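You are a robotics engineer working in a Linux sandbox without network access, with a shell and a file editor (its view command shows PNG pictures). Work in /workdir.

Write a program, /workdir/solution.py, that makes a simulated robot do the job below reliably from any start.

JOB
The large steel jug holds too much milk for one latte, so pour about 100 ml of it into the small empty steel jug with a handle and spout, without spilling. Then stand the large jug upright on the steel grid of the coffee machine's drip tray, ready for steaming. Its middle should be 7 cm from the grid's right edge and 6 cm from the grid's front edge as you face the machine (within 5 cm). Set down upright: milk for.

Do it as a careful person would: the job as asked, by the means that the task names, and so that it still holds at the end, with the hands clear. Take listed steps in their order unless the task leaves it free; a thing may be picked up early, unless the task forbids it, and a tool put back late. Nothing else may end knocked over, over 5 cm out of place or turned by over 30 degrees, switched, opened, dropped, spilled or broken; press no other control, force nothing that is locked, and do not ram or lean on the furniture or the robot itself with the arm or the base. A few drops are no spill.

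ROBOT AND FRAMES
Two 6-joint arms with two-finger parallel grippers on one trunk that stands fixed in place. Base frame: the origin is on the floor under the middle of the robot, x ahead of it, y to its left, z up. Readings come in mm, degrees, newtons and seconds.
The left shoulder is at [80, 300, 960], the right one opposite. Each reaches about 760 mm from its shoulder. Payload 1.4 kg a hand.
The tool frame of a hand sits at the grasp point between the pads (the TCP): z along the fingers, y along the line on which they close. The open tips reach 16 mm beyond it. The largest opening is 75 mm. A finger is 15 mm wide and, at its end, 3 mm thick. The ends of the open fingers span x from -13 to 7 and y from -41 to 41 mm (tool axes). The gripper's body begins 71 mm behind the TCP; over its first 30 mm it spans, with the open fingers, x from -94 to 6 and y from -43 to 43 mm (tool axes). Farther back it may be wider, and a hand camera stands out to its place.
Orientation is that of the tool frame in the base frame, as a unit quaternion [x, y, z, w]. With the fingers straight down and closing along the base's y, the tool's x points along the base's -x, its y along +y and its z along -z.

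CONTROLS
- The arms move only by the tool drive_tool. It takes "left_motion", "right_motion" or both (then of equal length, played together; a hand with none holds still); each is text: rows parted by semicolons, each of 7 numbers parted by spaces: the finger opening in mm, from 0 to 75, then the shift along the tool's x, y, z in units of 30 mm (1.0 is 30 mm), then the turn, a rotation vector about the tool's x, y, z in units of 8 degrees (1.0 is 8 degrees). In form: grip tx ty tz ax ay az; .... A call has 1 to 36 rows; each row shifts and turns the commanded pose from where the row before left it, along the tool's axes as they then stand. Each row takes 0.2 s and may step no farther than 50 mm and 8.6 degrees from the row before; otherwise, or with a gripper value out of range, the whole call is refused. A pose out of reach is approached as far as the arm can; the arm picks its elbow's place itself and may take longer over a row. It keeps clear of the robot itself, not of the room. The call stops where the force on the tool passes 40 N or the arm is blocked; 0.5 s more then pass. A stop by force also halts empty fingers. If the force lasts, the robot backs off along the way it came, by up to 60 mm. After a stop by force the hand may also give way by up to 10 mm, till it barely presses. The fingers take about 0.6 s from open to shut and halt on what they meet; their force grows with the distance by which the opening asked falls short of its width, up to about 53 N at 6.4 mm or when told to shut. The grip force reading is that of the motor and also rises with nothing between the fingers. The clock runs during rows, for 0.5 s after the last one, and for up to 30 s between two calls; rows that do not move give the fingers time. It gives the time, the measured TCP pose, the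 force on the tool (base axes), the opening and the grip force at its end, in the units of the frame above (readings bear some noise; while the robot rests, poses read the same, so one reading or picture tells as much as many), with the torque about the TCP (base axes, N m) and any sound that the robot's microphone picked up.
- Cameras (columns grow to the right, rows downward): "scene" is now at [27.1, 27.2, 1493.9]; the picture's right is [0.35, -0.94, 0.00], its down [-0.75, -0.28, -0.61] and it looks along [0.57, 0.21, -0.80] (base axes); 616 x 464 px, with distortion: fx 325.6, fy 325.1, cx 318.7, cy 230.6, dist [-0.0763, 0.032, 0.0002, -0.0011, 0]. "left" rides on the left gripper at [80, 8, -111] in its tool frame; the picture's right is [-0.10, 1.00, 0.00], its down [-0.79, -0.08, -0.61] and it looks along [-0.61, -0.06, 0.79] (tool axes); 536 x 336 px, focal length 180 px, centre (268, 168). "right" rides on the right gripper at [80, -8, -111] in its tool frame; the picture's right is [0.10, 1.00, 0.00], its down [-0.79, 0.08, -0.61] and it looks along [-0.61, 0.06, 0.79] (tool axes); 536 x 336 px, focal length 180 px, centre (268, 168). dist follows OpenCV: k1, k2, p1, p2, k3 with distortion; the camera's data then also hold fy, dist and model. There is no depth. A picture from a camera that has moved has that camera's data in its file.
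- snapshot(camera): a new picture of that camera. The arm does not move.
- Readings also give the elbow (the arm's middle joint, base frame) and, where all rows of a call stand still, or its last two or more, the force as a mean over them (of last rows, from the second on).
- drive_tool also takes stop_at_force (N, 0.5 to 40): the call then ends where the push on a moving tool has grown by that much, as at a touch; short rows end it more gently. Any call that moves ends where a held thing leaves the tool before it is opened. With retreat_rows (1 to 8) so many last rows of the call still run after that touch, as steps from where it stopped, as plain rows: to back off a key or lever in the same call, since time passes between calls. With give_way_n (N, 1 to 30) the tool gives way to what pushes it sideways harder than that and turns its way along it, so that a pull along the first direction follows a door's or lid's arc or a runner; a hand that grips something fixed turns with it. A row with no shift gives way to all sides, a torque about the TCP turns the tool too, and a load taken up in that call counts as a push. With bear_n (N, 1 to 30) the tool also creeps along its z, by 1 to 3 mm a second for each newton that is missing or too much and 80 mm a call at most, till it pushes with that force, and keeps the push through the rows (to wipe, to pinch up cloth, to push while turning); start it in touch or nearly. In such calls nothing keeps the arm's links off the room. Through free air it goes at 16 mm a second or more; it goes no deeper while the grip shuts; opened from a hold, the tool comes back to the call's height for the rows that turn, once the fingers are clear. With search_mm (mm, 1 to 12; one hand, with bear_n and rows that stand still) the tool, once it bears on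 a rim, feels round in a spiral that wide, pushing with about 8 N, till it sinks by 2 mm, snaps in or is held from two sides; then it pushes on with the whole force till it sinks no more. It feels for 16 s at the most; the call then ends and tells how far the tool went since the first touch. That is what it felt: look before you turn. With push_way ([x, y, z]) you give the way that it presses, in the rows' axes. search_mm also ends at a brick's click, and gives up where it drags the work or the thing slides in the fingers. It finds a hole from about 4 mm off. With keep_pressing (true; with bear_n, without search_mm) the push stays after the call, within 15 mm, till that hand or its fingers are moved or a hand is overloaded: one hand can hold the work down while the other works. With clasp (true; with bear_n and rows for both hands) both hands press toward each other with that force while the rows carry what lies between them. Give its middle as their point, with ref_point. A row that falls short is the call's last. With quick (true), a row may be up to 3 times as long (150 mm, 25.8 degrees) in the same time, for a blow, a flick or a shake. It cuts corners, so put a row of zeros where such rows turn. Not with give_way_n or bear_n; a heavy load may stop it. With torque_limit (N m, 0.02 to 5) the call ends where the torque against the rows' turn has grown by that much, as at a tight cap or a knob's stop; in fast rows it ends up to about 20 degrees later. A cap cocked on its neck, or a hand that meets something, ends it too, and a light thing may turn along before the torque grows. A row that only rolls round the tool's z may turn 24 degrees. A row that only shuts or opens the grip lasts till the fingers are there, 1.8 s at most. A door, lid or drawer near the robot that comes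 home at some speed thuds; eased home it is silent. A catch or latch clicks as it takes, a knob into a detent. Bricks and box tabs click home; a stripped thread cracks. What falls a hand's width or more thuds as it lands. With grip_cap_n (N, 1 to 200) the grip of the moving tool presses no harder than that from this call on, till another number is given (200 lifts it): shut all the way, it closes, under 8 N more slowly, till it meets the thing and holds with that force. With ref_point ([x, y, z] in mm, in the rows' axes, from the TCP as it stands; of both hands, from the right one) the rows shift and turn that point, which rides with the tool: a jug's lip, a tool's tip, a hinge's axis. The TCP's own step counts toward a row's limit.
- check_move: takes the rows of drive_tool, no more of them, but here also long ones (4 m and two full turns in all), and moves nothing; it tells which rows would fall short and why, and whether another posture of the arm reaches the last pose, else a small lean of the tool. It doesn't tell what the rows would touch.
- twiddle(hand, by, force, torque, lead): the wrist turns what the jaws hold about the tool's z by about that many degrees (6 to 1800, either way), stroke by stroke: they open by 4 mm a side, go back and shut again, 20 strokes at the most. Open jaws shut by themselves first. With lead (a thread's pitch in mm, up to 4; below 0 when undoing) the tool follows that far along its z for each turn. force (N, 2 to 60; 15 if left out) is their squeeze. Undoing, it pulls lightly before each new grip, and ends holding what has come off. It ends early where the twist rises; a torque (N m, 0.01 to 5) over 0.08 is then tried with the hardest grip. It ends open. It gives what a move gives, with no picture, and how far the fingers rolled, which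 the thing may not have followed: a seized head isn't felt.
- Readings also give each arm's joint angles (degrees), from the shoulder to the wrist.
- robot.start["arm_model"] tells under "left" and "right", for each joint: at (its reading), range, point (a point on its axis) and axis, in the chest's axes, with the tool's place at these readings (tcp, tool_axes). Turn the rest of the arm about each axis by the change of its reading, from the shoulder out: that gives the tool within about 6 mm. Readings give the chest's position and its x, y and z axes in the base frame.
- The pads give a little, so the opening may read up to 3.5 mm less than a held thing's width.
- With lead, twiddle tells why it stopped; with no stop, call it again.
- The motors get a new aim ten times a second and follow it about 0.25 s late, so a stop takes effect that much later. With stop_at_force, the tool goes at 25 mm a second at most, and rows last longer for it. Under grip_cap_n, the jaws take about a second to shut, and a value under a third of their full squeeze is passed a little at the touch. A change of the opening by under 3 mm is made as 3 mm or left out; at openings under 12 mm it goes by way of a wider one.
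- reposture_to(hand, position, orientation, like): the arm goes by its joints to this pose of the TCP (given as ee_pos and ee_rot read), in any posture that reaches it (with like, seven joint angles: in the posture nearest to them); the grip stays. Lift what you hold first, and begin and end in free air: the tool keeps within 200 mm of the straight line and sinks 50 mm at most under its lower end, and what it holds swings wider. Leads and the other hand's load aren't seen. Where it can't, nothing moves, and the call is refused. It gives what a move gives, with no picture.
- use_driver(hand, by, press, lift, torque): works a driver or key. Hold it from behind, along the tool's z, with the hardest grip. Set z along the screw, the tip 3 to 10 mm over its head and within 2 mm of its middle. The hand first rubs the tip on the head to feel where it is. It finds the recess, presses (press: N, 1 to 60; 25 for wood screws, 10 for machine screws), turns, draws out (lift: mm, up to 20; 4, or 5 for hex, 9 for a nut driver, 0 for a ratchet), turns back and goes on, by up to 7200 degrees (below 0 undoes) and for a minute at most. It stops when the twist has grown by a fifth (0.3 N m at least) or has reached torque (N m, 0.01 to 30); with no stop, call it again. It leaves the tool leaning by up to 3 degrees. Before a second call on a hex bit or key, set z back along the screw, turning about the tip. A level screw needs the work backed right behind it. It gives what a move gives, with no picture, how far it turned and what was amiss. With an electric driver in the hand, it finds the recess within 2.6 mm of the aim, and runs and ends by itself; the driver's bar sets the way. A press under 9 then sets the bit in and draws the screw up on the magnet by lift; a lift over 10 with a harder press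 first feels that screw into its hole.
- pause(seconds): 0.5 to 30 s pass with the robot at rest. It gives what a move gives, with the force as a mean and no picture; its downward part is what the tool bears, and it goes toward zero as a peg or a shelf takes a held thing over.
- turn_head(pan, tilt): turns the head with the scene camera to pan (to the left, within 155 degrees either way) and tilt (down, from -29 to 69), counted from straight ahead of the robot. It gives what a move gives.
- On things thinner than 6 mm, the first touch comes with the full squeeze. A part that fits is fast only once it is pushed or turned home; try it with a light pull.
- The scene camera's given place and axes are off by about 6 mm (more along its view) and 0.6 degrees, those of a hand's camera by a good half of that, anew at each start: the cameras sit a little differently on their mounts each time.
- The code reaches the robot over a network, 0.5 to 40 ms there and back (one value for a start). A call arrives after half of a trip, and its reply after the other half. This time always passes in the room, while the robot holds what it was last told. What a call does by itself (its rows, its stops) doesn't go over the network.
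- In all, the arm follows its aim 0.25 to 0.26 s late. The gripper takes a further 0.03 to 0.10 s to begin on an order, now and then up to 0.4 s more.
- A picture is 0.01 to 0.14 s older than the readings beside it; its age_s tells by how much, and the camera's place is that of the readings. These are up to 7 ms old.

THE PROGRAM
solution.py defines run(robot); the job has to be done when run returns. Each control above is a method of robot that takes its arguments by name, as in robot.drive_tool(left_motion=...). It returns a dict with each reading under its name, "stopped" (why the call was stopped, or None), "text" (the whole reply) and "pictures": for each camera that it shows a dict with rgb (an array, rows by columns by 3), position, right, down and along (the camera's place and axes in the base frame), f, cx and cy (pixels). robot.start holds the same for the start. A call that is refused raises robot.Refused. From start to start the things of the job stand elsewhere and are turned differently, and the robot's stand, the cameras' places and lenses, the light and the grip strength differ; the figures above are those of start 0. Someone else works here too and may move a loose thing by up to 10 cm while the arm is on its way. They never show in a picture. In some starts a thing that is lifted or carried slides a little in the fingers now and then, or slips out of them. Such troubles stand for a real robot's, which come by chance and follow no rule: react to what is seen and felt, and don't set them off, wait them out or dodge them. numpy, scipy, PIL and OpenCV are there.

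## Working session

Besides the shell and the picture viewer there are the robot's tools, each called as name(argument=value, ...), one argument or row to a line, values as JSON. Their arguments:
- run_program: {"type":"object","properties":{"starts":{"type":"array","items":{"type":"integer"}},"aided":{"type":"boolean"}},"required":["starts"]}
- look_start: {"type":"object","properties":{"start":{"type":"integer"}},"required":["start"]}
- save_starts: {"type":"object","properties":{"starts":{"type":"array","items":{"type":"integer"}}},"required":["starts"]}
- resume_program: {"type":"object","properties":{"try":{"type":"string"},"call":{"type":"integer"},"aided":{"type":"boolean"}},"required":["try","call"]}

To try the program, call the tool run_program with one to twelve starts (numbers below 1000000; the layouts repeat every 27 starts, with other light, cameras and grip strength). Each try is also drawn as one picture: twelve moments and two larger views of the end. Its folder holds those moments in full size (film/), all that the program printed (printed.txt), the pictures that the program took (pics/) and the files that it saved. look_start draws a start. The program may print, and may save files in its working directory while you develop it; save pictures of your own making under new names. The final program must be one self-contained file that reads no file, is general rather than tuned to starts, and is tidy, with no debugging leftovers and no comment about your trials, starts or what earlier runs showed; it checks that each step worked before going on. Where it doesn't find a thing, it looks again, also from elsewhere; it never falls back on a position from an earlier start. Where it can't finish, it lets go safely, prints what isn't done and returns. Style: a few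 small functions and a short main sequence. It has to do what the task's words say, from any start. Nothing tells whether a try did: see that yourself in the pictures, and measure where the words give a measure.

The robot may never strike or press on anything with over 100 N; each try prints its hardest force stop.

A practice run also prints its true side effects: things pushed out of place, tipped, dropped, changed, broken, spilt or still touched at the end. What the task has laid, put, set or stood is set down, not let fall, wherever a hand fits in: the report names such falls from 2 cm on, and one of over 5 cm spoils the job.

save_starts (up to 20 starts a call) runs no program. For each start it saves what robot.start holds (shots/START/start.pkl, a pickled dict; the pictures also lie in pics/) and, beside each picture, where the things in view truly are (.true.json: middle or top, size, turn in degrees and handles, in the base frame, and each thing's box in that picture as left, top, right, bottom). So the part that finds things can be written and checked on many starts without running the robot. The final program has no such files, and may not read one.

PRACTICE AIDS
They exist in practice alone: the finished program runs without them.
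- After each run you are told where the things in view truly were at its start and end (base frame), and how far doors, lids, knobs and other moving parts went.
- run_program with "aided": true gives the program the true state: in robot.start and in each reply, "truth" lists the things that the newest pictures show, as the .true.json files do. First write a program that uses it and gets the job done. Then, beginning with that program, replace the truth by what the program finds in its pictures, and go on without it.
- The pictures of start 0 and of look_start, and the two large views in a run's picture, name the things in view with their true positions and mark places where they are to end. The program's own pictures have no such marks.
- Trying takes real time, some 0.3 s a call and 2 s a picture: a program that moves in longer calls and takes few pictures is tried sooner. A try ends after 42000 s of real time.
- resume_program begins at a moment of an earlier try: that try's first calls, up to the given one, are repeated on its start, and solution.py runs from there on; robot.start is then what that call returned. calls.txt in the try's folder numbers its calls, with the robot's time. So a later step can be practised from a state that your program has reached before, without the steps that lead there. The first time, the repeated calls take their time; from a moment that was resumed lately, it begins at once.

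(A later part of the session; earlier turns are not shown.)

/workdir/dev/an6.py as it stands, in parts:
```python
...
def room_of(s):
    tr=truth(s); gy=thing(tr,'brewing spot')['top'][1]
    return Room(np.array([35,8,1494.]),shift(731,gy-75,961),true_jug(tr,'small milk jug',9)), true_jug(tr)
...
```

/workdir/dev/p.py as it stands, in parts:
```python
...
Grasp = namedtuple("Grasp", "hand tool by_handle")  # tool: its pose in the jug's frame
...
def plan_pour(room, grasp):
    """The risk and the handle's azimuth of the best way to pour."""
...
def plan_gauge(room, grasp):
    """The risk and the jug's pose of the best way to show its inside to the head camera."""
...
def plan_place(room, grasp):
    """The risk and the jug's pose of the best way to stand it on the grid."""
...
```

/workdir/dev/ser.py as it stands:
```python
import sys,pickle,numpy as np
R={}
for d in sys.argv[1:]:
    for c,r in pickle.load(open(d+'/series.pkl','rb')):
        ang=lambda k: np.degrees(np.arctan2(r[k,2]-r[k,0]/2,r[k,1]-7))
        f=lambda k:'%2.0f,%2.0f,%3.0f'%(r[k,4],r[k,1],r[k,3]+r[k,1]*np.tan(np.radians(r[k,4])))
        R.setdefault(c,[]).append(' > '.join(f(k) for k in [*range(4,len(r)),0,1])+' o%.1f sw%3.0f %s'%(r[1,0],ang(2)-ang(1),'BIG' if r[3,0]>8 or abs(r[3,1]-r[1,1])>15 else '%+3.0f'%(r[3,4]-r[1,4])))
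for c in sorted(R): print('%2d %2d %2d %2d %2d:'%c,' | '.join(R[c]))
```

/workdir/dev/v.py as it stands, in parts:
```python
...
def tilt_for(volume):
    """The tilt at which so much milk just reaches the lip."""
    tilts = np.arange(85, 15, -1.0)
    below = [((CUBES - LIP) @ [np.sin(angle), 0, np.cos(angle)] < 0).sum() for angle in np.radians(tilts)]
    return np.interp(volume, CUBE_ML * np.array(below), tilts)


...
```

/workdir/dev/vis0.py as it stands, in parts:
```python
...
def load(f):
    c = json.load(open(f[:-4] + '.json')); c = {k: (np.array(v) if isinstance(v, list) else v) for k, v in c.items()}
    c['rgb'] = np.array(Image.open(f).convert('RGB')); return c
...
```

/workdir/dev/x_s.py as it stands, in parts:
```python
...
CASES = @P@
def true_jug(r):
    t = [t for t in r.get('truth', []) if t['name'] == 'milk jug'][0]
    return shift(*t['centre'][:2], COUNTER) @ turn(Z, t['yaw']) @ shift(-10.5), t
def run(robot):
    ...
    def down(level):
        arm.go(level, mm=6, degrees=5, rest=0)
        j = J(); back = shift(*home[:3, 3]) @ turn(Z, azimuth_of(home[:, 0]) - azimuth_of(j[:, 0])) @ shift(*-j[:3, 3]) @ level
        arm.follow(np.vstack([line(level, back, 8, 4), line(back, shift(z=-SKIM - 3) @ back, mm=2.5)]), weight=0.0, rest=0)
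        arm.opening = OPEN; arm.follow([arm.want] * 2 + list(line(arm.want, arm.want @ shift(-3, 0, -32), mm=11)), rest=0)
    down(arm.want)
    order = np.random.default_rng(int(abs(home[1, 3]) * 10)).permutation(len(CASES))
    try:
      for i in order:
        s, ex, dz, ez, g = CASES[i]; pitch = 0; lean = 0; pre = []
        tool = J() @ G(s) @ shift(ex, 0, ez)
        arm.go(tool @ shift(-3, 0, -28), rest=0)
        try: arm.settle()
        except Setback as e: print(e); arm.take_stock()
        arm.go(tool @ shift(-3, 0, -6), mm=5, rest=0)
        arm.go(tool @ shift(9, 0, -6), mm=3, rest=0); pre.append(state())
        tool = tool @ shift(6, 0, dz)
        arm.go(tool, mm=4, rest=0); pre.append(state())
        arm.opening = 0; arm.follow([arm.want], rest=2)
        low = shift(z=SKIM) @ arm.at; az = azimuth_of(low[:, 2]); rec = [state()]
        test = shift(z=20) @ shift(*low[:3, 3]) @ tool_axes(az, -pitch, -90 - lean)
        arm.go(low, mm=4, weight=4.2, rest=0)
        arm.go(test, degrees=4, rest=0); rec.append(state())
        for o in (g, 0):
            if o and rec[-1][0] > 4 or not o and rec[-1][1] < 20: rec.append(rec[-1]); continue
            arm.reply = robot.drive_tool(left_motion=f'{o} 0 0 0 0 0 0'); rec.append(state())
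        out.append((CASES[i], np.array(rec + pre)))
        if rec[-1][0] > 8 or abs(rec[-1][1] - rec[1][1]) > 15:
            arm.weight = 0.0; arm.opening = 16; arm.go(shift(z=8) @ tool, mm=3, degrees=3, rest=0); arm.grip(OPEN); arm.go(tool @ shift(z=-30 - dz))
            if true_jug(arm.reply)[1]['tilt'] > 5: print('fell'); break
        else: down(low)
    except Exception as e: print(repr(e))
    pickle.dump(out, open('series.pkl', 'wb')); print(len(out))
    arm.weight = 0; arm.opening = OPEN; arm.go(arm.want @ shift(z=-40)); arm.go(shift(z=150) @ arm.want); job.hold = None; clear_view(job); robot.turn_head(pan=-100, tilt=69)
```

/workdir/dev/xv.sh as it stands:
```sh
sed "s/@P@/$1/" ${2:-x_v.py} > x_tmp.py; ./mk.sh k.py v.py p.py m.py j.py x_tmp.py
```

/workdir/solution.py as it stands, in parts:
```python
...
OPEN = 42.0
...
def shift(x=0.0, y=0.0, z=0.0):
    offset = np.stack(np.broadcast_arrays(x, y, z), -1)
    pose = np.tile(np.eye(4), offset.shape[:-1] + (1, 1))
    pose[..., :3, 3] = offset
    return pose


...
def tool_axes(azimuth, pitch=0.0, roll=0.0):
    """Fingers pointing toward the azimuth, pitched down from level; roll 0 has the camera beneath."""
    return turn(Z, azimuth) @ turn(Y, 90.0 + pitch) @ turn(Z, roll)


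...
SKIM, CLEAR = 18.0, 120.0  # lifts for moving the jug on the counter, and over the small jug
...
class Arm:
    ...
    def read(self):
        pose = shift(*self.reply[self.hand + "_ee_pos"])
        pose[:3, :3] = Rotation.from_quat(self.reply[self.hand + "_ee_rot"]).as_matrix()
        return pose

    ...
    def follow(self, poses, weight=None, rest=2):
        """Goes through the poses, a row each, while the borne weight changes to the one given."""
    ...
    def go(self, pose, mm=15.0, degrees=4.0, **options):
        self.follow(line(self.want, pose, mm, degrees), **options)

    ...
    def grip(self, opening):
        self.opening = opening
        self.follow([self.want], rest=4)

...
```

View /tmp/a.png

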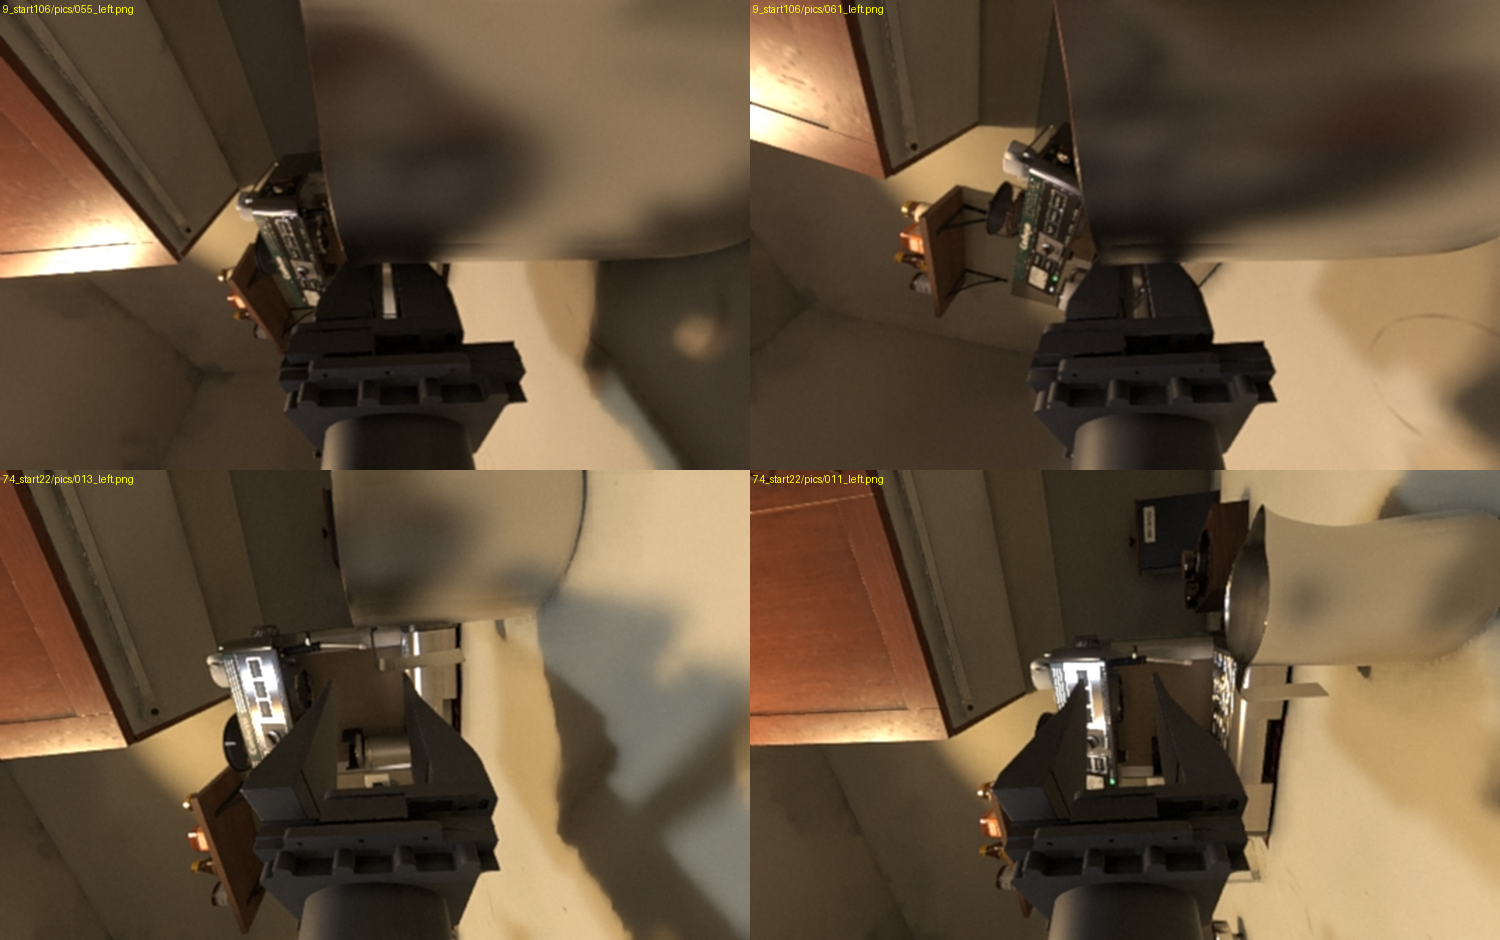

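```bash
cd /workdir/dev; python -c "
from v import *
print([(v, round(float(tilt_for(v)),1)) for v in (130,220,250,270,300)])"
python - <<'E'
s=open('x_s.py').read()
s=s.replace("s, ex, dz, ez, g = CASES[i]; pitch = 0; lean = 0; pre = []","s, dz, lean, pitch, g = CASES[i]; ex = ez = 0; pre = []")
s=s.replace("test = shift(z=20)","test = shift(z=22)")
a=s.index("            arm.weight = 0.0; arm.opening = 16"); b=s.index("            if true_jug(arm.reply)[1]['tilt'] > 5")
s=s[:a]+"""            up = shift(*low[:3, 3]) @ tool_axes(az, 0, -90 - min(28, lean + rec[-1][5]))
            arm.go(shift(z=15) @ up, degrees=3, rest=0); arm.go(shift(z=-SKIM) @ up, mm=2, weight=0.0, rest=0)
            arm.grip(OPEN); arm.go(shift(z=-SKIM) @ low, degrees=4, rest=0); arm.go(arm.want @ shift(-6, 0, -36))
"""+s[b:]
s=s.replace("shift(-3, 0, -32)","shift(-3, 0, -38)").replace("arm.go(tool @ shift(-3, 0, -28), rest=0)","arm.go(tool @ shift(-3, 0, -33), rest=0)")
open('x_s.py','w').write(s)
E
./xv.sh "[(s, 14, -14, 0, 15) for s in (7, 10, 13, 16) for k in range(3)]" x_s.py && tail -30 ../solution.py
```

```text
[(130, 57.6), (220, 49.2), (250, 46.6), (270, 44.6), (300, 41.4)]
    order = np.random.default_rng(int(abs(home[1, 3]) * 10)).permutation(len(CASES))
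    try:
      for i in order:
        s, dz, lean, pitch, g = CASES[i]; ex = ez = 0; pre = []
        tool = J() @ G(s) @ shift(ex, 0, ez)
        arm.go(tool @ shift(-3, 0, -33), rest=0)
        try: arm.settle()
        except Setback as e: print(e); arm.take_stock()
        arm.go(tool @ shift(-3, 0, -6), mm=5, rest=0)
        arm.go(tool @ shift(9, 0, -6), mm=3, rest=0); pre.append(state())
        tool = tool @ shift(6, 0, dz)
        arm.go(tool, mm=4, rest=0); pre.append(state())
        arm.opening = 0; arm.follow([arm.want], rest=2)
        low = shift(z=SKIM) @ arm.at; az = azimuth_of(low[:, 2]); rec = [state()]
        test = shift(z=22) @ shift(*low[:3, 3]) @ tool_axes(az, -pitch, -90 - lean)
        arm.go(low, mm=4, weight=4.2, rest=0)
        arm.go(test, degrees=4, rest=0); rec.append(state())
        for o in (g, 0):
            if o and rec[-1][0] > 4 or not o and rec[-1][1] < 20: rec.append(rec[-1]); continue
            arm.reply = robot.drive_tool(left_motion=f'{o} 0 0 0 0 0 0'); rec.append(state())
        out.append((CASES[i], np.array(rec + pre)))
        if rec[-1][0] > 8 or abs(rec[-1][1] - rec[1][1]) > 15:
            up = shift(*low[:3, 3]) @ tool_axes(az, 0, -90 - min(28, lean + rec[-1][5]))
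            arm.go(shift(z=15) @ up, degrees=3, rest=0); arm.go(shift(z=-SKIM) @ up, mm=2, weight=0.0, rest=0)
            arm.grip(OPEN); arm.go(shift(z=-SKIM) @ low, degrees=4, rest=0); arm.go(arm.want @ shift(-6, 0, -36))
            if true_jug(arm.reply)[1]['tilt'] > 5: print('fell'); break
        else: down(low)
    except Exception as e: print(repr(e))
    pickle.dump(out, open('series.pkl', 'wb')); print(len(out))
    arm.weight = 0; arm.opening = OPEN; arm.go(arm.want @ shift(z=-40)); arm.go(shift(z=150) @ arm.want); job.hold = None; clear_view(job); robot.turn_head(pan=-100, tilt=69)
```

run_program(
  starts=[22,49,76],
  aided=true,
)

```text
start 22: the program ran to its end; ended at 296 s after 179 calls; force stops 0; side effects: spilled 7 ml or g; something was spilt; picture: runs/075_start22/film.png
truly, at the start (base frame, mm): milk jug middle [571.0, 6.0, 955.0], turned 68.0 degrees; small milk jug middle [483.0, 317.0, 945.0], turned 11.0 degrees; brewing spot top [792.0, 122.0, 961.0], turned -90.0 degrees; top coffee cabinet drawer middle [555.0, 100.0, 771.0], slid to 0.0 (shut 0.0, open 475.0)
truly, at the end (base frame, mm): milk jug middle [573.0, 5.0, 955.0], turned 49.0 degrees
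truly, parts that move: top coffee cabinet drawer slides from 0 (shut) to 475 (open) mm: 0 at the start, 0 to 0 on the way, 0 at the end; steam wand turns from 0 (shut) to 45 (open) degrees: -0 at the start, -0 to -0 on the way, -0 at the end; two-cup button slides from 0 (shut) to 2 (open) mm: -0 at the start, -0 to -0 on the way, -0 at the end; one-cup button slides from 0 (shut) to 2 (open) mm: -0 at the start, -0 to -0 on the way, -0 at the end; program button slides from 0 (shut) to 2 (open) mm: -0 at the start, -0 to -0 on the way, -0 at the end; dose dial turns from 0 (shut) to 60 (open) degrees: 60 at the start, 60 to 60 on the way, 60 at the end; grind button slides from 0 (shut) to 2 (open) mm: -0 at the start, -0 to -0 on the way, -0 at the end; power button slides from 0 (shut) to 2 (open) mm: -0 at the start, -0 to -0 on the way, -0 at the end
12

start 49: the program ran to its end; ended at 323 s after 180 calls; force stops 0; side effects: spilled 37 ml or g; something was spilt; picture: runs/075_start49/film.png
truly, at the start (base frame, mm): milk jug middle [571.0, 6.0, 955.0], turned 68.0 degrees; small milk jug middle [483.0, 317.0, 945.0], turned 11.0 degrees; brewing spot top [792.0, 122.0, 961.0], turned -90.0 degrees; top coffee cabinet drawer middle [555.0, 100.0, 771.0], slid to 0.0 (shut 0.0, open 475.0)
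truly, at the end (base frame, mm): milk jug middle [565.0, 6.0, 955.0], turned 50.0 degrees; brewing spot top [792.0, 122.0, 961.0], turned -90.0 degrees
truly, parts that move: top coffee cabinet drawer slides from 0 (shut) to 475 (open) mm: 0 at the start, 0 to 0 on the way, 0 at the end; steam wand turns from 0 (shut) to 45 (open) degrees: -0 at the start, -0 to -0 on the way, -0 at the end; two-cup button slides from 0 (shut) to 2 (open) mm: -0 at the start, -0 to -0 on the way, -0 at the end; one-cup button slides from 0 (shut) to 2 (open) mm: -0 at the start, -0 to -0 on the way, -0 at the end; program button slides from 0 (shut) to 2 (open) mm: -0 at the start, -0 to -0 on the way, -0 at the end; dose dial turns from 0 (shut) to 60 (open) degrees: 60 at the start, 60 to 60 on the way, 60 at the end; grind button slides from 0 (shut) to 2 (open) mm: -0 at the start, -0 to -0 on the way, -0 at the end; power button slides from 0 (shut) to 2 (open) mm: -0 at the start, -0 to -0 on the way, -0 at the end
12

start 76: the program ran to its end; ended at 280 s after 167 calls; force stops 0; side effects: none; picture: runs/075_start76/film.png
truly, at the start (base frame, mm): milk jug middle [571.0, 6.0, 955.0], turned 68.0 degrees; small milk jug middle [483.0, 317.0, 945.0], turned 11.0 degrees; brewing spot top [792.0, 122.0, 961.0], turned -90.0 degrees; top coffee cabinet drawer middle [555.0, 100.0, 771.0], slid to 0.0 (shut 0.0, open 475.0)
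truly, at the end (base frame, mm): milk jug middle [574.0, 6.0, 955.0], turned 49.0 degrees
truly, parts that move: top coffee cabinet drawer slides from 0 (shut) to 475 (open) mm: 0 at the start, 0 to 0 on the way, 0 at the end; steam wand turns from 0 (shut) to 45 (open) degrees: -0 at the start, -0 to -0 on the way, -0 at the end; two-cup button slides from 0 (shut) to 2 (open) mm: -0 at the start, -0 to -0 on the way, -0 at the end; one-cup button slides from 0 (shut) to 2 (open) mm: -0 at the start, -0 to -0 on the way, -0 at the end; program button slides from 0 (shut) to 2 (open) mm: -0 at the start, -0 to -0 on the way, -0 at the end; dose dial turns from 0 (shut) to 60 (open) degrees: 60 at the start, 60 to 60 on the way, 60 at the end; grind button slides from 0 (shut) to 2 (open) mm: -0 at the start, -0 to -0 on the way, -0 at the end; power button slides from 0 (shut) to 2 (open) mm: -0 at the start, -0 to -0 on the way, -0 at the end
12
```

```bash
cd /workdir/dev; for d in ../runs/075*; do echo $d; python ser.py $d | sed 's/[^|:]* > [^|]* > [^|]* > //g'; done
```

```text
../runs/075_start22
 7 14 -14  0 15:13,35, -3 o2.8 sw  6  +3 |12,36, -2 o2.8 sw  8  +5 |13,36, -2 o2.8 sw 10  +6
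10 14 -14  0 15: 4,33,  1 o2.8 sw  8 +10 |14,35, -4 o2.8 sw  7  +3 |13,35, -5 o2.8 sw  7  +4
13 14 -14  0 15:22,38, -3 o2.8 sw  3  +8 |19,35, -5 o2.8 sw  9 +12 |16,35, -5 o2.8 sw  5  -0
16 14 -14  0 15:18,35, -5 o2.8 sw 11  +8 |19,35, -5 o2.8 sw  8  +7 |18,36, -4 o2.8 sw  8  +4
../runs/075_start49
 7 14 -14  0 15:15,43, -6 o2.7 sw 10  +6 |13,43, -7 o2.7 sw 14 +14 |15,43, -6 o2.7 sw 15 +15
10 14 -14  0 15:18,43, -7 o2.7 sw 14 +16 |14,43, -7 o2.7 sw 11 +10 |14,42, -8 o2.7 sw 19 BIG
13 14 -14  0 15:15,43, -8 o2.7 sw 12 +14 |18,45, -6 o2.7 sw 12  +8 |18,41,  9 o2.7 sw -4  +1
16 14 -14  0 15:23,42, -5 o2.7 sw 15  +6 |21,42, -8 o2.7 sw 18 +14 |19,42, -8 o2.7 sw 22 BIG
../runs/075_start76
 7 14 -14  0 15:14,32, -4 o2.8 sw  1  +6 |13,32, -3 o2.8 sw  3  +5 |13,32, -2 o2.8 sw  3  +5
10 14 -14  0 15:15,34, -3 o2.8 sw  3  +7 |16,33, -2 o2.8 sw  2 +10 |17,33, -3 o2.8 sw  5  +6
13 14 -14  0 15:17,33, -2 o2.8 sw  2  +4 |18,33, -4 o2.8 sw  3  +4 |17,33, -3 o2.8 sw  4  +4
16 14 -14  0 15:21,34, -3 o2.8 sw  3  +8 |21,33, -4 o2.8 sw  1  +9 |22,33, -3 o2.8 sw  6  +4
```

```bash
cd /workdir/dev; python - <<'E'
import pickle,glob,numpy as np
np.set_printoptions(suppress=True,precision=1,linewidth=200)
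for d in sorted(glob.glob('../runs/07[0-5]*')):
    try: S=pickle.load(open(d+'/series.pkl','rb'))
    except Exception as e: continue
    print(d,len(S))
    if d[8:11] in('074','075'):
        for c,r in S[:3]: print(c); print(r[[5,0,1,2,3]].ravel())
E
grep -h "^CASES" ../runs/07[01]*/solution.py; cat ../shots/22/pics/000_scene.true.json | head -c 900; python -c "import mujoco" 
```

```text
../runs/070_start22 2
../runs/070_start6 1
../runs/071_start22 3
../runs/071_start49 15
../runs/072_start22 11
../runs/072_start49 10
../runs/073_start22 12
../runs/073_start49 6
../runs/073_start76 12
../runs/074_start22 12
(6, 0, 22, 0, 15)
[ 41.9  35.3  44.4 -10.5   9.9   0.    2.8  35.6  39.1 -12.1  10.9   1.    2.8  35.8  42.3 -11.3  11.    1.   15.4  35.3  49.3 -11.8  10.6   2.    2.8  35.8  42.2 -11.6  10.7   0. ]
(6, 0, 12, 0, 15)
[ 42.1  36.1  40.7 -12.2  12.5   0.    2.8  35.9  40.2 -13.1  13.7   0.    2.8  38.4  42.3 -13.   14.3   2.   15.2  35.9  50.3 -12.4  13.2   6.    2.8  38.4  41.3 -14.2  14.3   1. ]
(14, 0, 12, 0, 15)
[ 42.1  36.3  31.2 -11.3  11.5   0.    2.8  35.6  39.3 -12.8  12.4   1.    2.8  38.4  41.7 -13.8  13.1   1.   15.2  37.   48.9 -13.7  13.1   3.    2.8  38.8  42.2 -14.   13.2   1. ]
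../runs/074_start49 3
(6, 0, 22, 0, 15)
[ 41.8  43.8  41.4 -14.9  12.6   0.    2.7  44.9  41.3 -16.9  14.7   0.    2.7  46.7  43.5 -16.7  14.2   0.   15.   26.8  61.6 -15.3  16.2  27.   12.9  31.2  60.2 -14.6  17.3  23. ]
(6, 0, 12, 0, 15)
[ 41.8  42.7  41.1 -10.9  13.9   0.    2.7  41.9  41.3 -11.2  13.7   0.    2.7  45.2  43.5 -12.7  13.4   1.   15.   26.8  63.6  -8.4  11.2  30.    2.7  52.8  44.3 -20.   24.5   0. ]
(14, 0, 12, 0, 15)
[ 41.8  43.3  40.3 -19.8  16.9   0.    2.7  43.3  41.  -21.9  17.8   0.    2.7  46.7  44.4 -21.8  18.4   0.   15.3  26.   62.6 -18.5  21.1  30.   14.3  27.2  62.8 -18.6  21.5  28. ]
../runs/074_start76 5
(14, 0, 22, 0, 15)
[ 41.8  33.6  41.3 -13.8  18.3   0.    2.8  33.6  40.8 -14.7  18.3   0.    2.8  34.5  43.9 -14.8  18.9   1.   15.4  28.2  55.2 -11.8  19.   11.    2.8  35.1  44.2 -17.6  21.2   2. ]
(14, 0, 12, 0, 15)
[ 41.8  33.9  37.5 -13.1  18.    0.    2.8  33.1  40.5 -15.7  19.2   0.    2.8  33.   44.1 -15.5  19.6   1.   15.2  22.6  58.  -11.5  19.2  17.    2.8  35.8  44.  -15.4  21.4   1. ]
(10, 0, 12, 0, 15)
[ 41.8  33.2  37.2 -10.4  13.8   0.    2.8  32.3  40.8 -12.   15.    0.    2.8  33.5  44.2 -11.9  14.3   1.   15.4  31.5  51.1 -11.6  14.2   2.    2.8  33.1  43.8 -12.2  14.4   1. ]
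../runs/075_start22 12
(16, 14, -14, 0, 15)
[ 41.9  35.8  45.6 -15.6  17.1   0.    2.8  36.2  40.1 -15.6  17.3   0.    2.8  35.2  42.4 -16.4  17.8  14.   15.2  28.3  56.4 -12.4  23.5  28.    2.8  37.6  42.8 -20.   25.7  14. ]
(10, 14, -14, 0, 15)
[42.1 34.2 44.  -0.1  4.2  0.   2.8 34.5 39.6 -0.2  3.8  1.   2.8 33.4 42.5 -1.6  4.5 14.  15.2 29.3 55.3 -1.5  8.9 27.   2.8 39.1 42.8 -7.2 14.  14. ]
(13, 14, -14, 0, 15)
[ 41.6  35.6  37.5 -13.6  15.3   0.    2.8  35.6  39.5 -15.   16.5   0.    2.8  38.   42.1 -17.5  21.5  14.   15.2  36.6  51.3 -16.8  28.5  18.    2.8  38.   42.3 -22.6  29.8  14. ]
../runs/075_start49 12
(10, 14, -14, 0, 15)
[ 41.8  43.6  44.1 -18.9  15.4   0.    2.7  43.7  41.2 -19.4  16.1   0.    2.7  43.4  42.  -21.1  17.5  14.   15.   33.3  57.  -15.7  23.5  31.    2.7  45.3  42.1 -29.8  33.5  14. ]
(16, 14, -14, 0, 15)
[ 41.8  43.4  40.8 -22.8  22.3   0.    2.7  42.9  40.9 -23.3  22.    0.    2.7  42.5  41.5 -23.4  23.3  14.   15.   32.9  58.4 -17.8  27.1  34.    2.7  47.9  42.1 -26.6  29.1  14. ]
(7, 14, -14, 0, 15)
[ 41.8  43.5  40.1 -15.9  13.    0.    2.7  43.2  41.  -17.4  13.6   0.    2.7  43.3  41.4 -17.7  14.8  14.   15.   36.4  55.  -15.1  19.9  28.    2.7  45.7  41.5 -22.   20.9  15. ]
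../runs/075_start76 12
(10, 14, -14, 0, 15)
[ 41.8  32.6  37.1 -11.   14.    0.    2.8  33.4  40.2 -10.9  14.    0.    2.8  33.6  44.7 -11.7  15.1  14.   15.1  31.7  52.8 -11.6  20.1  18.    2.8  34.9  44.2 -16.4  22.3  15. ]
(13, 14, -14, 0, 15)
[ 41.8  33.2  38.1 -11.7  14.9   0.    2.8  32.7  40.  -13.   16.1   0.    2.8  33.   44.5 -12.5  17.2  14.   15.1  31.5  52.4 -12.4  19.3  16.    2.8  34.1  44.8 -15.7  21.5  14. ]
(13, 14, -14, 0, 15)
[ 41.8  33.2  39.8 -12.6  17.    0.    2.8  33.2  40.3 -14.2  17.2   0.    2.8  33.1  44.6 -14.4  17.7  14.   15.1  31.6  52.6 -13.1  19.3  17.    2.8  34.5  44.6 -15.7  21.6  15. ]
CASES = list(product((2,13,24),(0,9),(0,12,24),(0,12),(15,)))
CASES = list(product((2,13,24),(0,9),(0,12,24),(0,12),(15,)))
CASES = list(product((2,13,24),(8,16),(0,12,24),(0,),(15,)))
CASES = list(product((2,13,24),(8,16),(0,12,24),(0,),(15,)))
{"time_s": 0.0, "things": [{"name": "milk jug", "centre": [571.0, 6.0, 955.0], "size": [133.0, 88.0, 110.0], "yaw": 68.0, "tilt": 0, "foot_top_z": [900.0, 1010.0], "handles": [[594.0, 65.0, 966.0]], "box": [319, 236, 371, 289]}, {"name": "small milk jug", "centre": [483.0, 317.0, 945.0], "size": [110.0, 72.0, 90.0], "yaw": 11.0, "tilt": 0, "foot_top_z": [900.0, 990.0], "handles": [[534.0, 327.0, 954.0]], "box": [202, 256, 232, 307]}, {"name": "brewing spot", "top": [792.0, 122.0, 961.0], "size": [104.0, 104.0], "yaw": -90.0}, {"name": "top coffee cabinet drawer", "centre": [555.0, 100.0, 771.0], "handles": [[310.0, 100.0, 789.0]], "moves": "slides", "axis": [-1.0, 0.0, 0.0], "now": 0.0, "shut_open": [0.0, 475.0], "box": [178, 358, 423, 395]}]}
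```

```bash
cd /workdir/dev; ls ../runs | tail -4; python -c "import mujoco" 2>&1 | tail -1; nproc
```

```text
074_start76
075_start22
075_start49
075_start76
2
```

```bash
cd /tmp; python -c "import mujoco; print(mujoco.__version__)"
```

```text
3.10.0
```

```bash
cd /workdir/dev; python - <<'E'
s=open('x_s.py').read()
s=s.replace("arm.opening = 0; arm.follow([arm.want], rest=2)","""if g == 15.1:
            _send = robot.drive_tool
            class R:
                Refused = robot.Refused
                def drive_tool(self, left_motion):
                    rows = left_motion.split(';'); op = [32, 23, 16, 11, 7, 0] + [0] * 9
                    return _send(left_motion=';'.join(str(o) + r[r.index(' '):] for o, r in zip(op, rows)))
            arm.robot = R(); arm.opening = 0; arm.follow([shift(z=min(k, 2)) @ tool @ shift(.3 * k, 0, 1.6 * k) for k in range(1, 6)], rest=3); arm.robot = robot
        else: arm.opening = 0; arm.follow([arm.want], rest=2)""")
open('x_s.py','w').write(s)
E
./xv.sh "[(s, 13, 0, p, g) for s in (9, 12) for p in (-9, 0, 12) for g in (15, 15.1)]" x_s.py && python -m py_compile ../solution.py && grep -c "g == 15.1" ../solution.py
```

```text
1
```

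run_program(
  starts=[22,49,76],
  aided=true,
)

```text
start 22: the program ran to its end; ended at 311 s after 185 calls; force stops 0; side effects: spilled 16 ml or g; something was spilt; picture: runs/076_start22/film.png
truly, at the start (base frame, mm): milk jug middle [571.0, 6.0, 955.0], turned 68.0 degrees; small milk jug middle [483.0, 317.0, 945.0], turned 11.0 degrees; brewing spot top [792.0, 122.0, 961.0], turned -90.0 degrees; top coffee cabinet drawer middle [555.0, 100.0, 771.0], slid to 0.0 (shut 0.0, open 475.0)
truly, at the end (base frame, mm): milk jug middle [574.0, 4.0, 955.0], turned 49.0 degrees; brewing spot top [792.0, 122.0, 961.0], turned -90.0 degrees
truly, parts that move: top coffee cabinet drawer slides from 0 (shut) to 475 (open) mm: 0 at the start, 0 to 0 on the way, 0 at the end; steam wand turns from 0 (shut) to 45 (open) degrees: -0 at the start, -0 to -0 on the way, -0 at the end; two-cup button slides from 0 (shut) to 2 (open) mm: -0 at the start, -0 to -0 on the way, -0 at the end; one-cup button slides from 0 (shut) to 2 (open) mm: -0 at the start, -0 to -0 on the way, -0 at the end; program button slides from 0 (shut) to 2 (open) mm: -0 at the start, -0 to -0 on the way, -0 at the end; dose dial turns from 0 (shut) to 60 (open) degrees: 60 at the start, 60 to 60 on the way, 60 at the end; grind button slides from 0 (shut) to 2 (open) mm: -0 at the start, -0 to -0 on the way, -0 at the end; power button slides from 0 (shut) to 2 (open) mm: -0 at the start, -0 to -0 on the way, -0 at the end
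12

start 49: the program ran to its end; ended at 304 s after 182 calls; force stops 0; side effects: spilled 8 ml or g; something was spilt; picture: runs/076_start49/film.png
truly, at the start (base frame, mm): milk jug middle [571.0, 6.0, 955.0], turned 68.0 degrees; small milk jug middle [483.0, 317.0, 945.0], turned 11.0 degrees; brewing spot top [792.0, 122.0, 961.0], turned -90.0 degrees; top coffee cabinet drawer middle [555.0, 100.0, 771.0], slid to 0.0 (shut 0.0, open 475.0)
truly, at the end (base frame, mm): milk jug middle [546.0, 22.0, 955.0], turned 54.0 degrees
truly, parts that move: top coffee cabinet drawer slides from 0 (shut) to 475 (open) mm: 0 at the start, 0 to 0 on the way, 0 at the end; steam wand turns from 0 (shut) to 45 (open) degrees: -0 at the start, -0 to -0 on the way, -0 at the end; two-cup button slides from 0 (shut) to 2 (open) mm: -0 at the start, -0 to -0 on the way, -0 at the end; one-cup button slides from 0 (shut) to 2 (open) mm: -0 at the start, -0 to -0 on the way, -0 at the end; program button slides from 0 (shut) to 2 (open) mm: -0 at the start, -0 to -0 on the way, -0 at the end; dose dial turns from 0 (shut) to 60 (open) degrees: 60 at the start, 60 to 60 on the way, 60 at the end; grind button slides from 0 (shut) to 2 (open) mm: -0 at the start, -0 to -0 on the way, -0 at the end; power button slides from 0 (shut) to 2 (open) mm: -0 at the start, -0 to -0 on the way, -0 at the end
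12

start 76: the program ran to its end; ended at 204 s after 113 calls; force stops 0; side effects: spilled 6 ml or g; something was spilt; picture: runs/076_start76/film.png
truly, at the start (base frame, mm): milk jug middle [571.0, 6.0, 955.0], turned 68.0 degrees; small milk jug middle [483.0, 317.0, 945.0], turned 11.0 degrees; brewing spot top [792.0, 122.0, 961.0], turned -90.0 degrees; top coffee cabinet drawer middle [555.0, 100.0, 771.0], slid to 0.0 (shut 0.0, open 475.0)
truly, at the end (base frame, mm): milk jug middle [554.0, -71.0, 955.0], turned -4.0 degrees; brewing spot top [792.0, 122.0, 961.0], turned -90.0 degrees
truly, parts that move: top coffee cabinet drawer slides from 0 (shut) to 475 (open) mm: 0 at the start, 0 to 0 on the way, 0 at the end; steam wand turns from 0 (shut) to 45 (open) degrees: -0 at the start, -0 to -0 on the way, -0 at the end; two-cup button slides from 0 (shut) to 2 (open) mm: -0 at the start, -0 to -0 on the way, -0 at the end; one-cup button slides from 0 (shut) to 2 (open) mm: -0 at the start, -0 to -0 on the way, -0 at the end; program button slides from 0 (shut) to 2 (open) mm: -0 at the start, -0 to -0 on the way, -0 at the end; dose dial turns from 0 (shut) to 60 (open) degrees: 60 at the start, 60 to 60 on the way, 60 at the end; grind button slides from 0 (shut) to 2 (open) mm: -0 at the start, -0 to -0 on the way, -0 at the end; power button slides from 0 (shut) to 2 (open) mm: -0 at the start, -0 to -0 on the way, -0 at the end
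something holds the left arm back
Setback('the jug has left the fingers')
6
```

```bash
cd /workdir/dev; for d in ../runs/076*; do echo $d; python ser.py $d ; done
```

```text
../runs/076_start22
 9 13  0 -9 15: 10,35,  6 > 11,35, -3 > 12,36, -2 > 12,36, -4 o2.8 sw 20  +1
 9 13  0 -9 15: 10,34,  4 > 11,35, -4 > 12,34, -5 > 12,35, -7 o2.8 sw  0  +0
 9 13  0  0 15: 10,34,  4 > 11,34, -3 > 12,35, -3 > 13,35, -3 o2.8 sw 27 BIG
 9 13  0  0 15: 13,34, -3 > 14,35, -3 > 16,35, -5 > 15,35, -5 o2.8 sw  0  +0
 9 13  0 12 15: 11,34,  4 > 12,35, -2 > 14,36, -2 > 14,37, -1 o2.8 sw  4  +2
 9 13  0 12 15: 13,34,  5 > 13,35, -3 > 16,35, -5 > 15,36, -3 o2.8 sw  1  +1
12 13  0 -9 15: 14,34,  3 > 14,35, -4 > 15,36, -3 > 15,36, -4 o2.8 sw 26 BIG
12 13  0 -9 15: 14,34,  3 > 13,35, -4 > 15,34, -4 > 12,37, -4 o2.8 sw 26 BIG
12 13  0  0 15: 13,34,  4 > 14,35, -4 > 15,35, -4 > 15,37, -3 o2.8 sw  8  +1
12 13  0  0 15: 14,34,  4 > 14,35, -4 > 17,35, -5 > 17,35, -5 o2.8 sw  1  +0
12 13  0 12 15: 15,34,  3 > 15,36, -3 > 16,37, -3 > 16,38, -2 o2.8 sw 10  +7
12 13  0 12 15: 17,34, -4 > 17,36, -4 > 19,34, -6 > 19,36, -3 o2.8 sw -0  -0
../runs/076_start49
 9 13  0 -9 15: 12,42,  6 > 14,44, -5 > 14,44, -6 > 14,45, -6 o2.7 sw 24  +2
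 9 13  0 -9 15: 12,42,  5 > 14,44, -5 > 14,44, -7 > 14,45, -7 o2.7 sw  1  +0
 9 13  0  0 15: 12,42,  5 > 14,43, -6 > 15,43, -6 > 15,45, -6 o2.7 sw  7  +2
 9 13  0  0 15: 11,42,  6 > 13,43, -6 > 15,43, -5 > 14,44, -6 o2.7 sw  6  +3
 9 13  0 12 15: 12,42,  5 > 13,43, -6 > 14,43, -7 > 15,45, -6 o2.7 sw -0  -0
 9 13  0 12 15: 11,41,  7 > 13,42, -7 > 15,43, -7 > 14,43, -6 o2.7 sw  2  +2
12 13  0 -9 15: 12,42, -6 > 13,43, -6 > 14,43, -8 > 14,43, -7 o2.7 sw 20  +5
12 13  0 -9 15: 15,42,  7 > 18,43, -3 > 18,44, -8 > 18,44, -8 o2.7 sw  2  +0
12 13  0  0 15: 16,43, -6 > 16,44, -5 > 17,44, -7 > 17,44, -7 o2.7 sw  6  +1
12 13  0  0 15: 14,42,  7 > 16,43, -6 > 18,44, -7 > 18,44, -7 o2.7 sw -0  -0
12 13  0 12 15: 14,43,  5 > 15,44, -5 > 17,44, -6 > 16,44, -6 o2.7 sw  2  +1
12 13  0 12 15: 14,42,  5 > 16,44, -7 > 18,44, -6 > 18,44, -6 o2.7 sw -0  -0
../runs/076_start76
 9 13  0 -9 15: 12,33,  8 > 13,34, -2 > 14,33, -2 > 13,33, -3 o2.8 sw 18 BIG
 9 13  0  0 15: 13,33,  7 > 13,32, -1 > 13,32, -1 > 14,31,  1 o2.8 sw 17 BIG
 9 13  0  0 15: 13,32,  7 > 13,33, -2 > 16,33, -4 > 16,35, -2 o2.8 sw  2  -0
 9 13  0 12 15: 13,32,  8 > 14,34, -1 > 15,33, -3 > 15,34, -3 o2.8 sw  1  -0
12 13  0 -9 15: 15,33,  7 > 15,34, -2 > 17,34, -2 > 16,34, -2 o2.8 sw 21 BIG
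12 13  0 -9 15: 14,32,  6 > 16,34, -3 > 17,34, -3 > 16,33, -4 o2.8 sw 18 BIG
```

```bash
cd /workdir/dev; mkdir -p bak076; cp k.py v.py p.py m.py j.py spy.py an6.py bak076/; (time python an6.py) 2>&1 | tail -32
```

```text
0  l-0(0.9)->[480. 103.],-72 r-1(0.7)->[420. -77.],-12 l+1(0.5) pour 1.1@84.0 gauge 0.3@12 place 1.9@108,82 best 1.1 5.3
1  rrim35(4.2)->[ 420. -120.],-156 l-2(0.5)->[ 480. -180.],-120 r-0(1.7) pour 1.1@288.0 gauge 0.3@-12 place 1.8@-132,88 best 1.0 3.9
2  rrim39(4.3)->[480.   9.],156 r+2(0.7)->[ 480. -171.],48 l+0(0.3) pour 1.2@60.0 gauge 0.3@12 place 1.1@120,82 best 1.1 4.6
3  r+2(0.4)->[ 480. -167.],60 l+0(0.3) pour 1.2@60.0 gauge 0.3@12 place 1.1@120,82 best 1.1 3.0
4  l-1(0.6)->[480. 116.],-60 r-2(0.5)->[ 480. -124.],0 l+0(0.5) pour 1.2@72.0 gauge 0.3@12 place 1.1@120,82 best 1.1 4.5
5  r+2(0.4)->[ 480. -142.],60 l+0(0.4) pour 1.3@60.0 gauge 0.3@12 place 1.1@120,82 best 1.1 2.4
6  l+0(2.0) pour 1.1@96.0 gauge 0.3@12 place 1.1@120,82 best 1.1 1.7
7  l-2(0.7)->[480.  79.],-60 r-2(0.6)->[ 420. -101.],0 l+0(0.4) pour 1.1@96.0 gauge 0.3@12 place 1.1@120,82 best 1.1 5.0
8  l-2(0.5)->[480.  76.],-60 r-2(0.6)->[ 420. -164.],-12 l+0(0.7) pour 1.1@72.0 gauge 0.3@12 place 1.7@120,88 best 1.7 4.7
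9  r-2(0.3)->[420. -33.],12 l+0(0.3) pour 1.1@108.0 gauge 0.3@12 place 1.1@120,82 best 1.1 3.6
10  r+1(0.4)->[ 480. -187.],60 l+0(0.4) pour 1.1@72.0 gauge 0.3@12 place 1.1@120,82 best 1.1 3.2
11  r-0(0.8) pour 1.0@312.0 gauge 0.3@-12 place inf@0,76 best 1.7 1.9
12  r-2(0.6)->[420. -38.],12 l+0(0.3) pour 1.0@96.0 gauge 0.3@12 place 1.1@120,82 best 1.1 3.6
13  r+2(0.7)->[ 480. -300.],36 l+2(0.3)->[420.   0.],-12 r-0(0.4) pour 1.1@288.0 gauge 0.3@-12 place 1.8@-132,88 best 1.0 4.5
14  lrim24(4.2)->[420.  60.],24 l+0(0.4) pour 1.1@84.0 gauge 0.3@12 place 1.4@120,76 best 1.4 3.3
15  r-2(0.3)->[420.  92.],24 l+0(0.6) pour 1.3@96.0 gauge 0.3@12 place 1.1@120,82 best 1.1 3.6
16  rrim29(4.2)->[ 480. -172.],48 l+0(0.3) pour 1.1@84.0 gauge 0.3@12 place 1.1@120,82 best 1.1 3.3
17  r-2(0.7)->[420. -84.],0 l+0(0.5) pour 1.1@84.0 gauge 0.3@12 place 1.1@120,82 best 1.1 3.4
18  r+2(0.8)->[ 480. -203.],48 l+0(0.3) pour 1.2@60.0 gauge 0.3@12 place 1.1@120,82 best 1.1 3.6
19  l+0(0.7) pour 1.2@72.0 gauge 0.3@12 place 1.7@120,88 best 1.7 1.9
20  r-2(0.6)->[ 420. -180.],-12 l+0(0.6) pour 1.0@84.0 gauge 0.3@12 place 1.7@120,88 best 1.7 3.1
21  r-0(1.0)->[420.  24.],0 l+1(0.6) pour 1.2@84.0 gauge 0.3@12 place 2.5@108,88 best 1.7 3.5
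22  l+0(0.4) pour 1.1@96.0 gauge 0.3@12 place 1.1@120,82 best 1.1 1.9
23  r-2(1.4)->[480. -58.],0 l+0(0.9) pour 1.4@60.0 gauge 0.3@12 place 1.1@120,82 best 1.1 3.6
24  l-0(1.6)->[480. 115.],-72 r-1(0.7)->[420. 115.],12 l+1(0.8) pour 1.1@96.0 gauge 0.3@12 place 1.4@120,76 best 1.1 5.2
25  r+0(1.8)->[ 480. -314.],60 l+0(0.4) pour 1.1@108.0 gauge 0.3@12 place 1.1@120,82 best 1.1 3.2
26  l-1(0.6)->[480.  86.],-72 r-2(1.0)->[420.  26.],24 l+0(0.5) pour 1.1@84.0 gauge 0.3@12 place 1.1@120,82 best 1.1 5.3

real	1m37.932s
user	1m30.798s
sys	0m6.062s
```

```bash
cd /workdir/dev; cat > an11.py <<'E'
from an6 import *
def G(hand,side,slant,px=47.3,dz=5.5): return Grasp(hand, shift(px/np.cos(np.radians(slant)),0,94)@tool_axes(side*(slant-90),0,-side*90.)@shift(z=dz),True)
for s in range(27):
    room,J=room_of(s); o=f'{s:2d} my {room.machine[1,3]:5.0f} sm {room.small[0,3]:4.0f},{room.small[1,3]:4.0f} '
    for hand,side in (('left',1),('right',-1),('left',-1),('right',1)):
        o+=' | '+hand[0]+'+-'[side<0]
        if (hand=='left')==(side>0): o+=' P%.1f G%.1f'%(plan_pour(room,G(hand,side,15))[0],plan_gauge(room,G(hand,side,15))[0])
        for sl in (11,15,19,23):
            r,t=plan_place(room,G(hand,side,sl)); o+=' -' if r==np.inf else ' %.1f/%d'%(r,791-t[0,3]+.5)
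    print(o)
E
python an11.py
```

```text
 0 my    47 sm  562, 258  | l+ P1.2 G0.3 2.6/6 2.7/6 3.3/6 5.2/12 | r- Pinf G0.3 - - - - | l- 6.3/12 6.3/12 8.0/20 - | r+ - - - -
 1 my  -253 sm  543, -61  | l+ P1.2 G0.3 - - - - | r- P1.2 G0.3 6.4/12 6.5/12 8.2/20 - | l- - - - - | r+ 1.4/0 1.6/6 1.8/6 2.4/0
 2 my    47 sm  400, 231  | l+ P1.4 G0.3 2.6/6 2.7/6 3.3/6 5.2/12 | r- Pinf G0.3 - - - - | l- 6.3/12 6.3/12 8.0/20 - | r+ - - - -
 3 my    47 sm  410, 145  | l+ P1.3 G0.3 2.6/6 2.7/6 3.3/6 5.2/12 | r- P1.2 G0.3 - - - - | l- 6.3/12 6.3/12 8.0/20 - | r+ - - - -
 4 my    47 sm  391, 251  | l+ P1.5 G0.3 2.6/6 2.7/6 3.3/6 5.2/12 | r- P1.1 G0.3 - - - - | l- 6.3/12 6.3/12 8.0/20 - | r+ - - - -
 5 my    47 sm  393, 259  | l+ P1.5 G0.3 2.6/6 2.7/6 3.3/6 5.2/12 | r- P1.1 G0.3 - - - - | l- 6.3/12 6.3/12 8.0/20 - | r+ - - - -
 6 my    47 sm  607, 289  | l+ P1.3 G0.3 2.6/6 2.7/6 3.3/6 5.2/12 | r- Pinf G0.3 - - - - | l- 6.3/12 6.3/12 8.0/20 - | r+ - - - -
 7 my    47 sm  484, 299  | l+ P1.2 G0.3 2.6/6 2.7/6 3.3/6 5.2/12 | r- Pinf G0.3 - - - - | l- 6.3/12 6.3/12 8.0/20 - | r+ - - - -
 8 my    -3 sm  548, 179  | l+ P1.2 G0.3 3.6/6 4.7/12 5.7/12 6.3/12 | r- P1.1 G0.3 - - - - | l- 6.5/12 6.5/12 8.0/20 - | r+ - - - -
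 9 my    47 sm  565, 358  | l+ P1.1 G0.3 2.6/6 2.7/6 3.3/6 5.2/12 | r- Pinf G0.3 - - - - | l- 6.3/12 6.3/12 8.0/20 - | r+ - - - -
10 my    47 sm  427, 303  | l+ P1.2 G0.3 2.6/6 2.7/6 3.3/6 5.2/12 | r- P1.2 G0.3 - - - - | l- 6.3/12 6.3/12 8.0/20 - | r+ - - - -
11 my    -3 sm  508, 168  | l+ P1.4 G0.3 3.6/6 4.7/12 5.7/12 6.3/12 | r- P1.3 G0.3 - - - - | l- 6.5/12 6.5/12 8.0/20 - | r+ - - - -
12 my    47 sm  536, 339  | l+ P1.1 G0.3 2.6/6 2.7/6 3.3/6 5.2/12 | r- Pinf G0.3 - - - - | l- 6.3/12 6.3/12 8.0/20 - | r+ - - - -
13 my  -253 sm  626,   9  | l+ Pinf G0.3 - - - - | r- P1.1 G0.3 6.4/12 6.5/12 8.2/20 - | l- - - - - | r+ 1.4/0 1.6/6 1.8/6 2.4/0
14 my    47 sm  618, 197  | l+ P1.1 G0.3 2.6/6 2.7/6 3.3/6 5.4/12 | r- Pinf G0.3 - - - - | l- 10.5/20 - - - | r+ - - - -
15 my    47 sm  564, 225  | l+ P1.4 G0.3 2.6/6 2.7/6 3.3/6 5.2/12 | r- Pinf G0.3 - - - - | l- 6.3/12 6.3/12 8.0/20 - | r+ - - - -
16 my    47 sm  507, 164  | l+ P1.2 G0.3 2.6/6 2.7/6 3.3/6 5.2/12 | r- P1.1 G0.3 - - - - | l- 6.3/12 6.3/12 8.0/20 - | r+ - - - -
17 my    47 sm  431, 304  | l+ P1.3 G0.3 2.6/6 2.7/6 3.3/6 5.2/12 | r- P1.4 G0.3 - - - - | l- 6.3/12 6.3/12 8.0/20 - | r+ - - - -
18 my    47 sm  516, 308  | l+ P1.4 G0.3 2.6/6 2.7/6 3.3/6 5.2/12 | r- Pinf G0.3 - - - - | l- 6.3/12 6.3/12 8.0/20 - | r+ - - - -
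19 my    -3 sm  399, 273  | l+ P1.4 G0.3 3.6/6 4.7/12 5.7/12 6.3/12 | r- P1.1 G0.3 - - - - | l- 6.5/12 6.5/12 8.0/20 - | r+ - - - -
20 my    -3 sm  589, 187  | l+ P1.1 G0.3 3.6/6 4.7/12 5.7/12 6.3/12 | r- P1.6 G0.3 - - - - | l- 6.5/12 6.5/12 8.0/20 - | r+ - - - -
21 my    -3 sm  617, 198  | l+ P1.2 G0.3 3.6/6 4.7/12 5.7/12 6.3/12 | r- Pinf G0.3 - - - - | l- 6.5/12 6.5/12 8.0/20 - | r+ - - - -
22 my    47 sm  474, 315  | l+ P1.2 G0.3 2.6/6 2.7/6 3.3/6 5.2/12 | r- Pinf G0.3 - - - - | l- 6.3/12 6.3/12 8.0/20 - | r+ - - - -
23 my    47 sm  375, 281  | l+ P1.5 G0.3 2.6/6 2.7/6 3.3/6 5.2/12 | r- Pinf G0.3 - - - - | l- 6.3/12 6.3/12 8.0/20 - | r+ - - - -
24 my    97 sm  593, 311  | l+ P1.2 G0.3 1.8/6 2.1/6 2.5/6 4.9/12 | r- Pinf G0.3 - - - - | l- 6.3/12 6.3/12 8.0/20 - | r+ - - - -
25 my    47 sm  518, 363  | l+ P1.2 G0.3 2.6/6 2.7/6 3.3/6 5.2/12 | r- Pinf G0.3 - - - - | l- 6.3/12 6.3/12 8.0/20 - | r+ - - - -
26 my    47 sm  556, 210  | l+ P1.2 G0.3 2.6/6 2.7/6 3.3/6 5.2/12 | r- P1.4 G0.3 - - - - | l- 6.3/12 6.3/12 8.0/20 - | r+ - - - -
```

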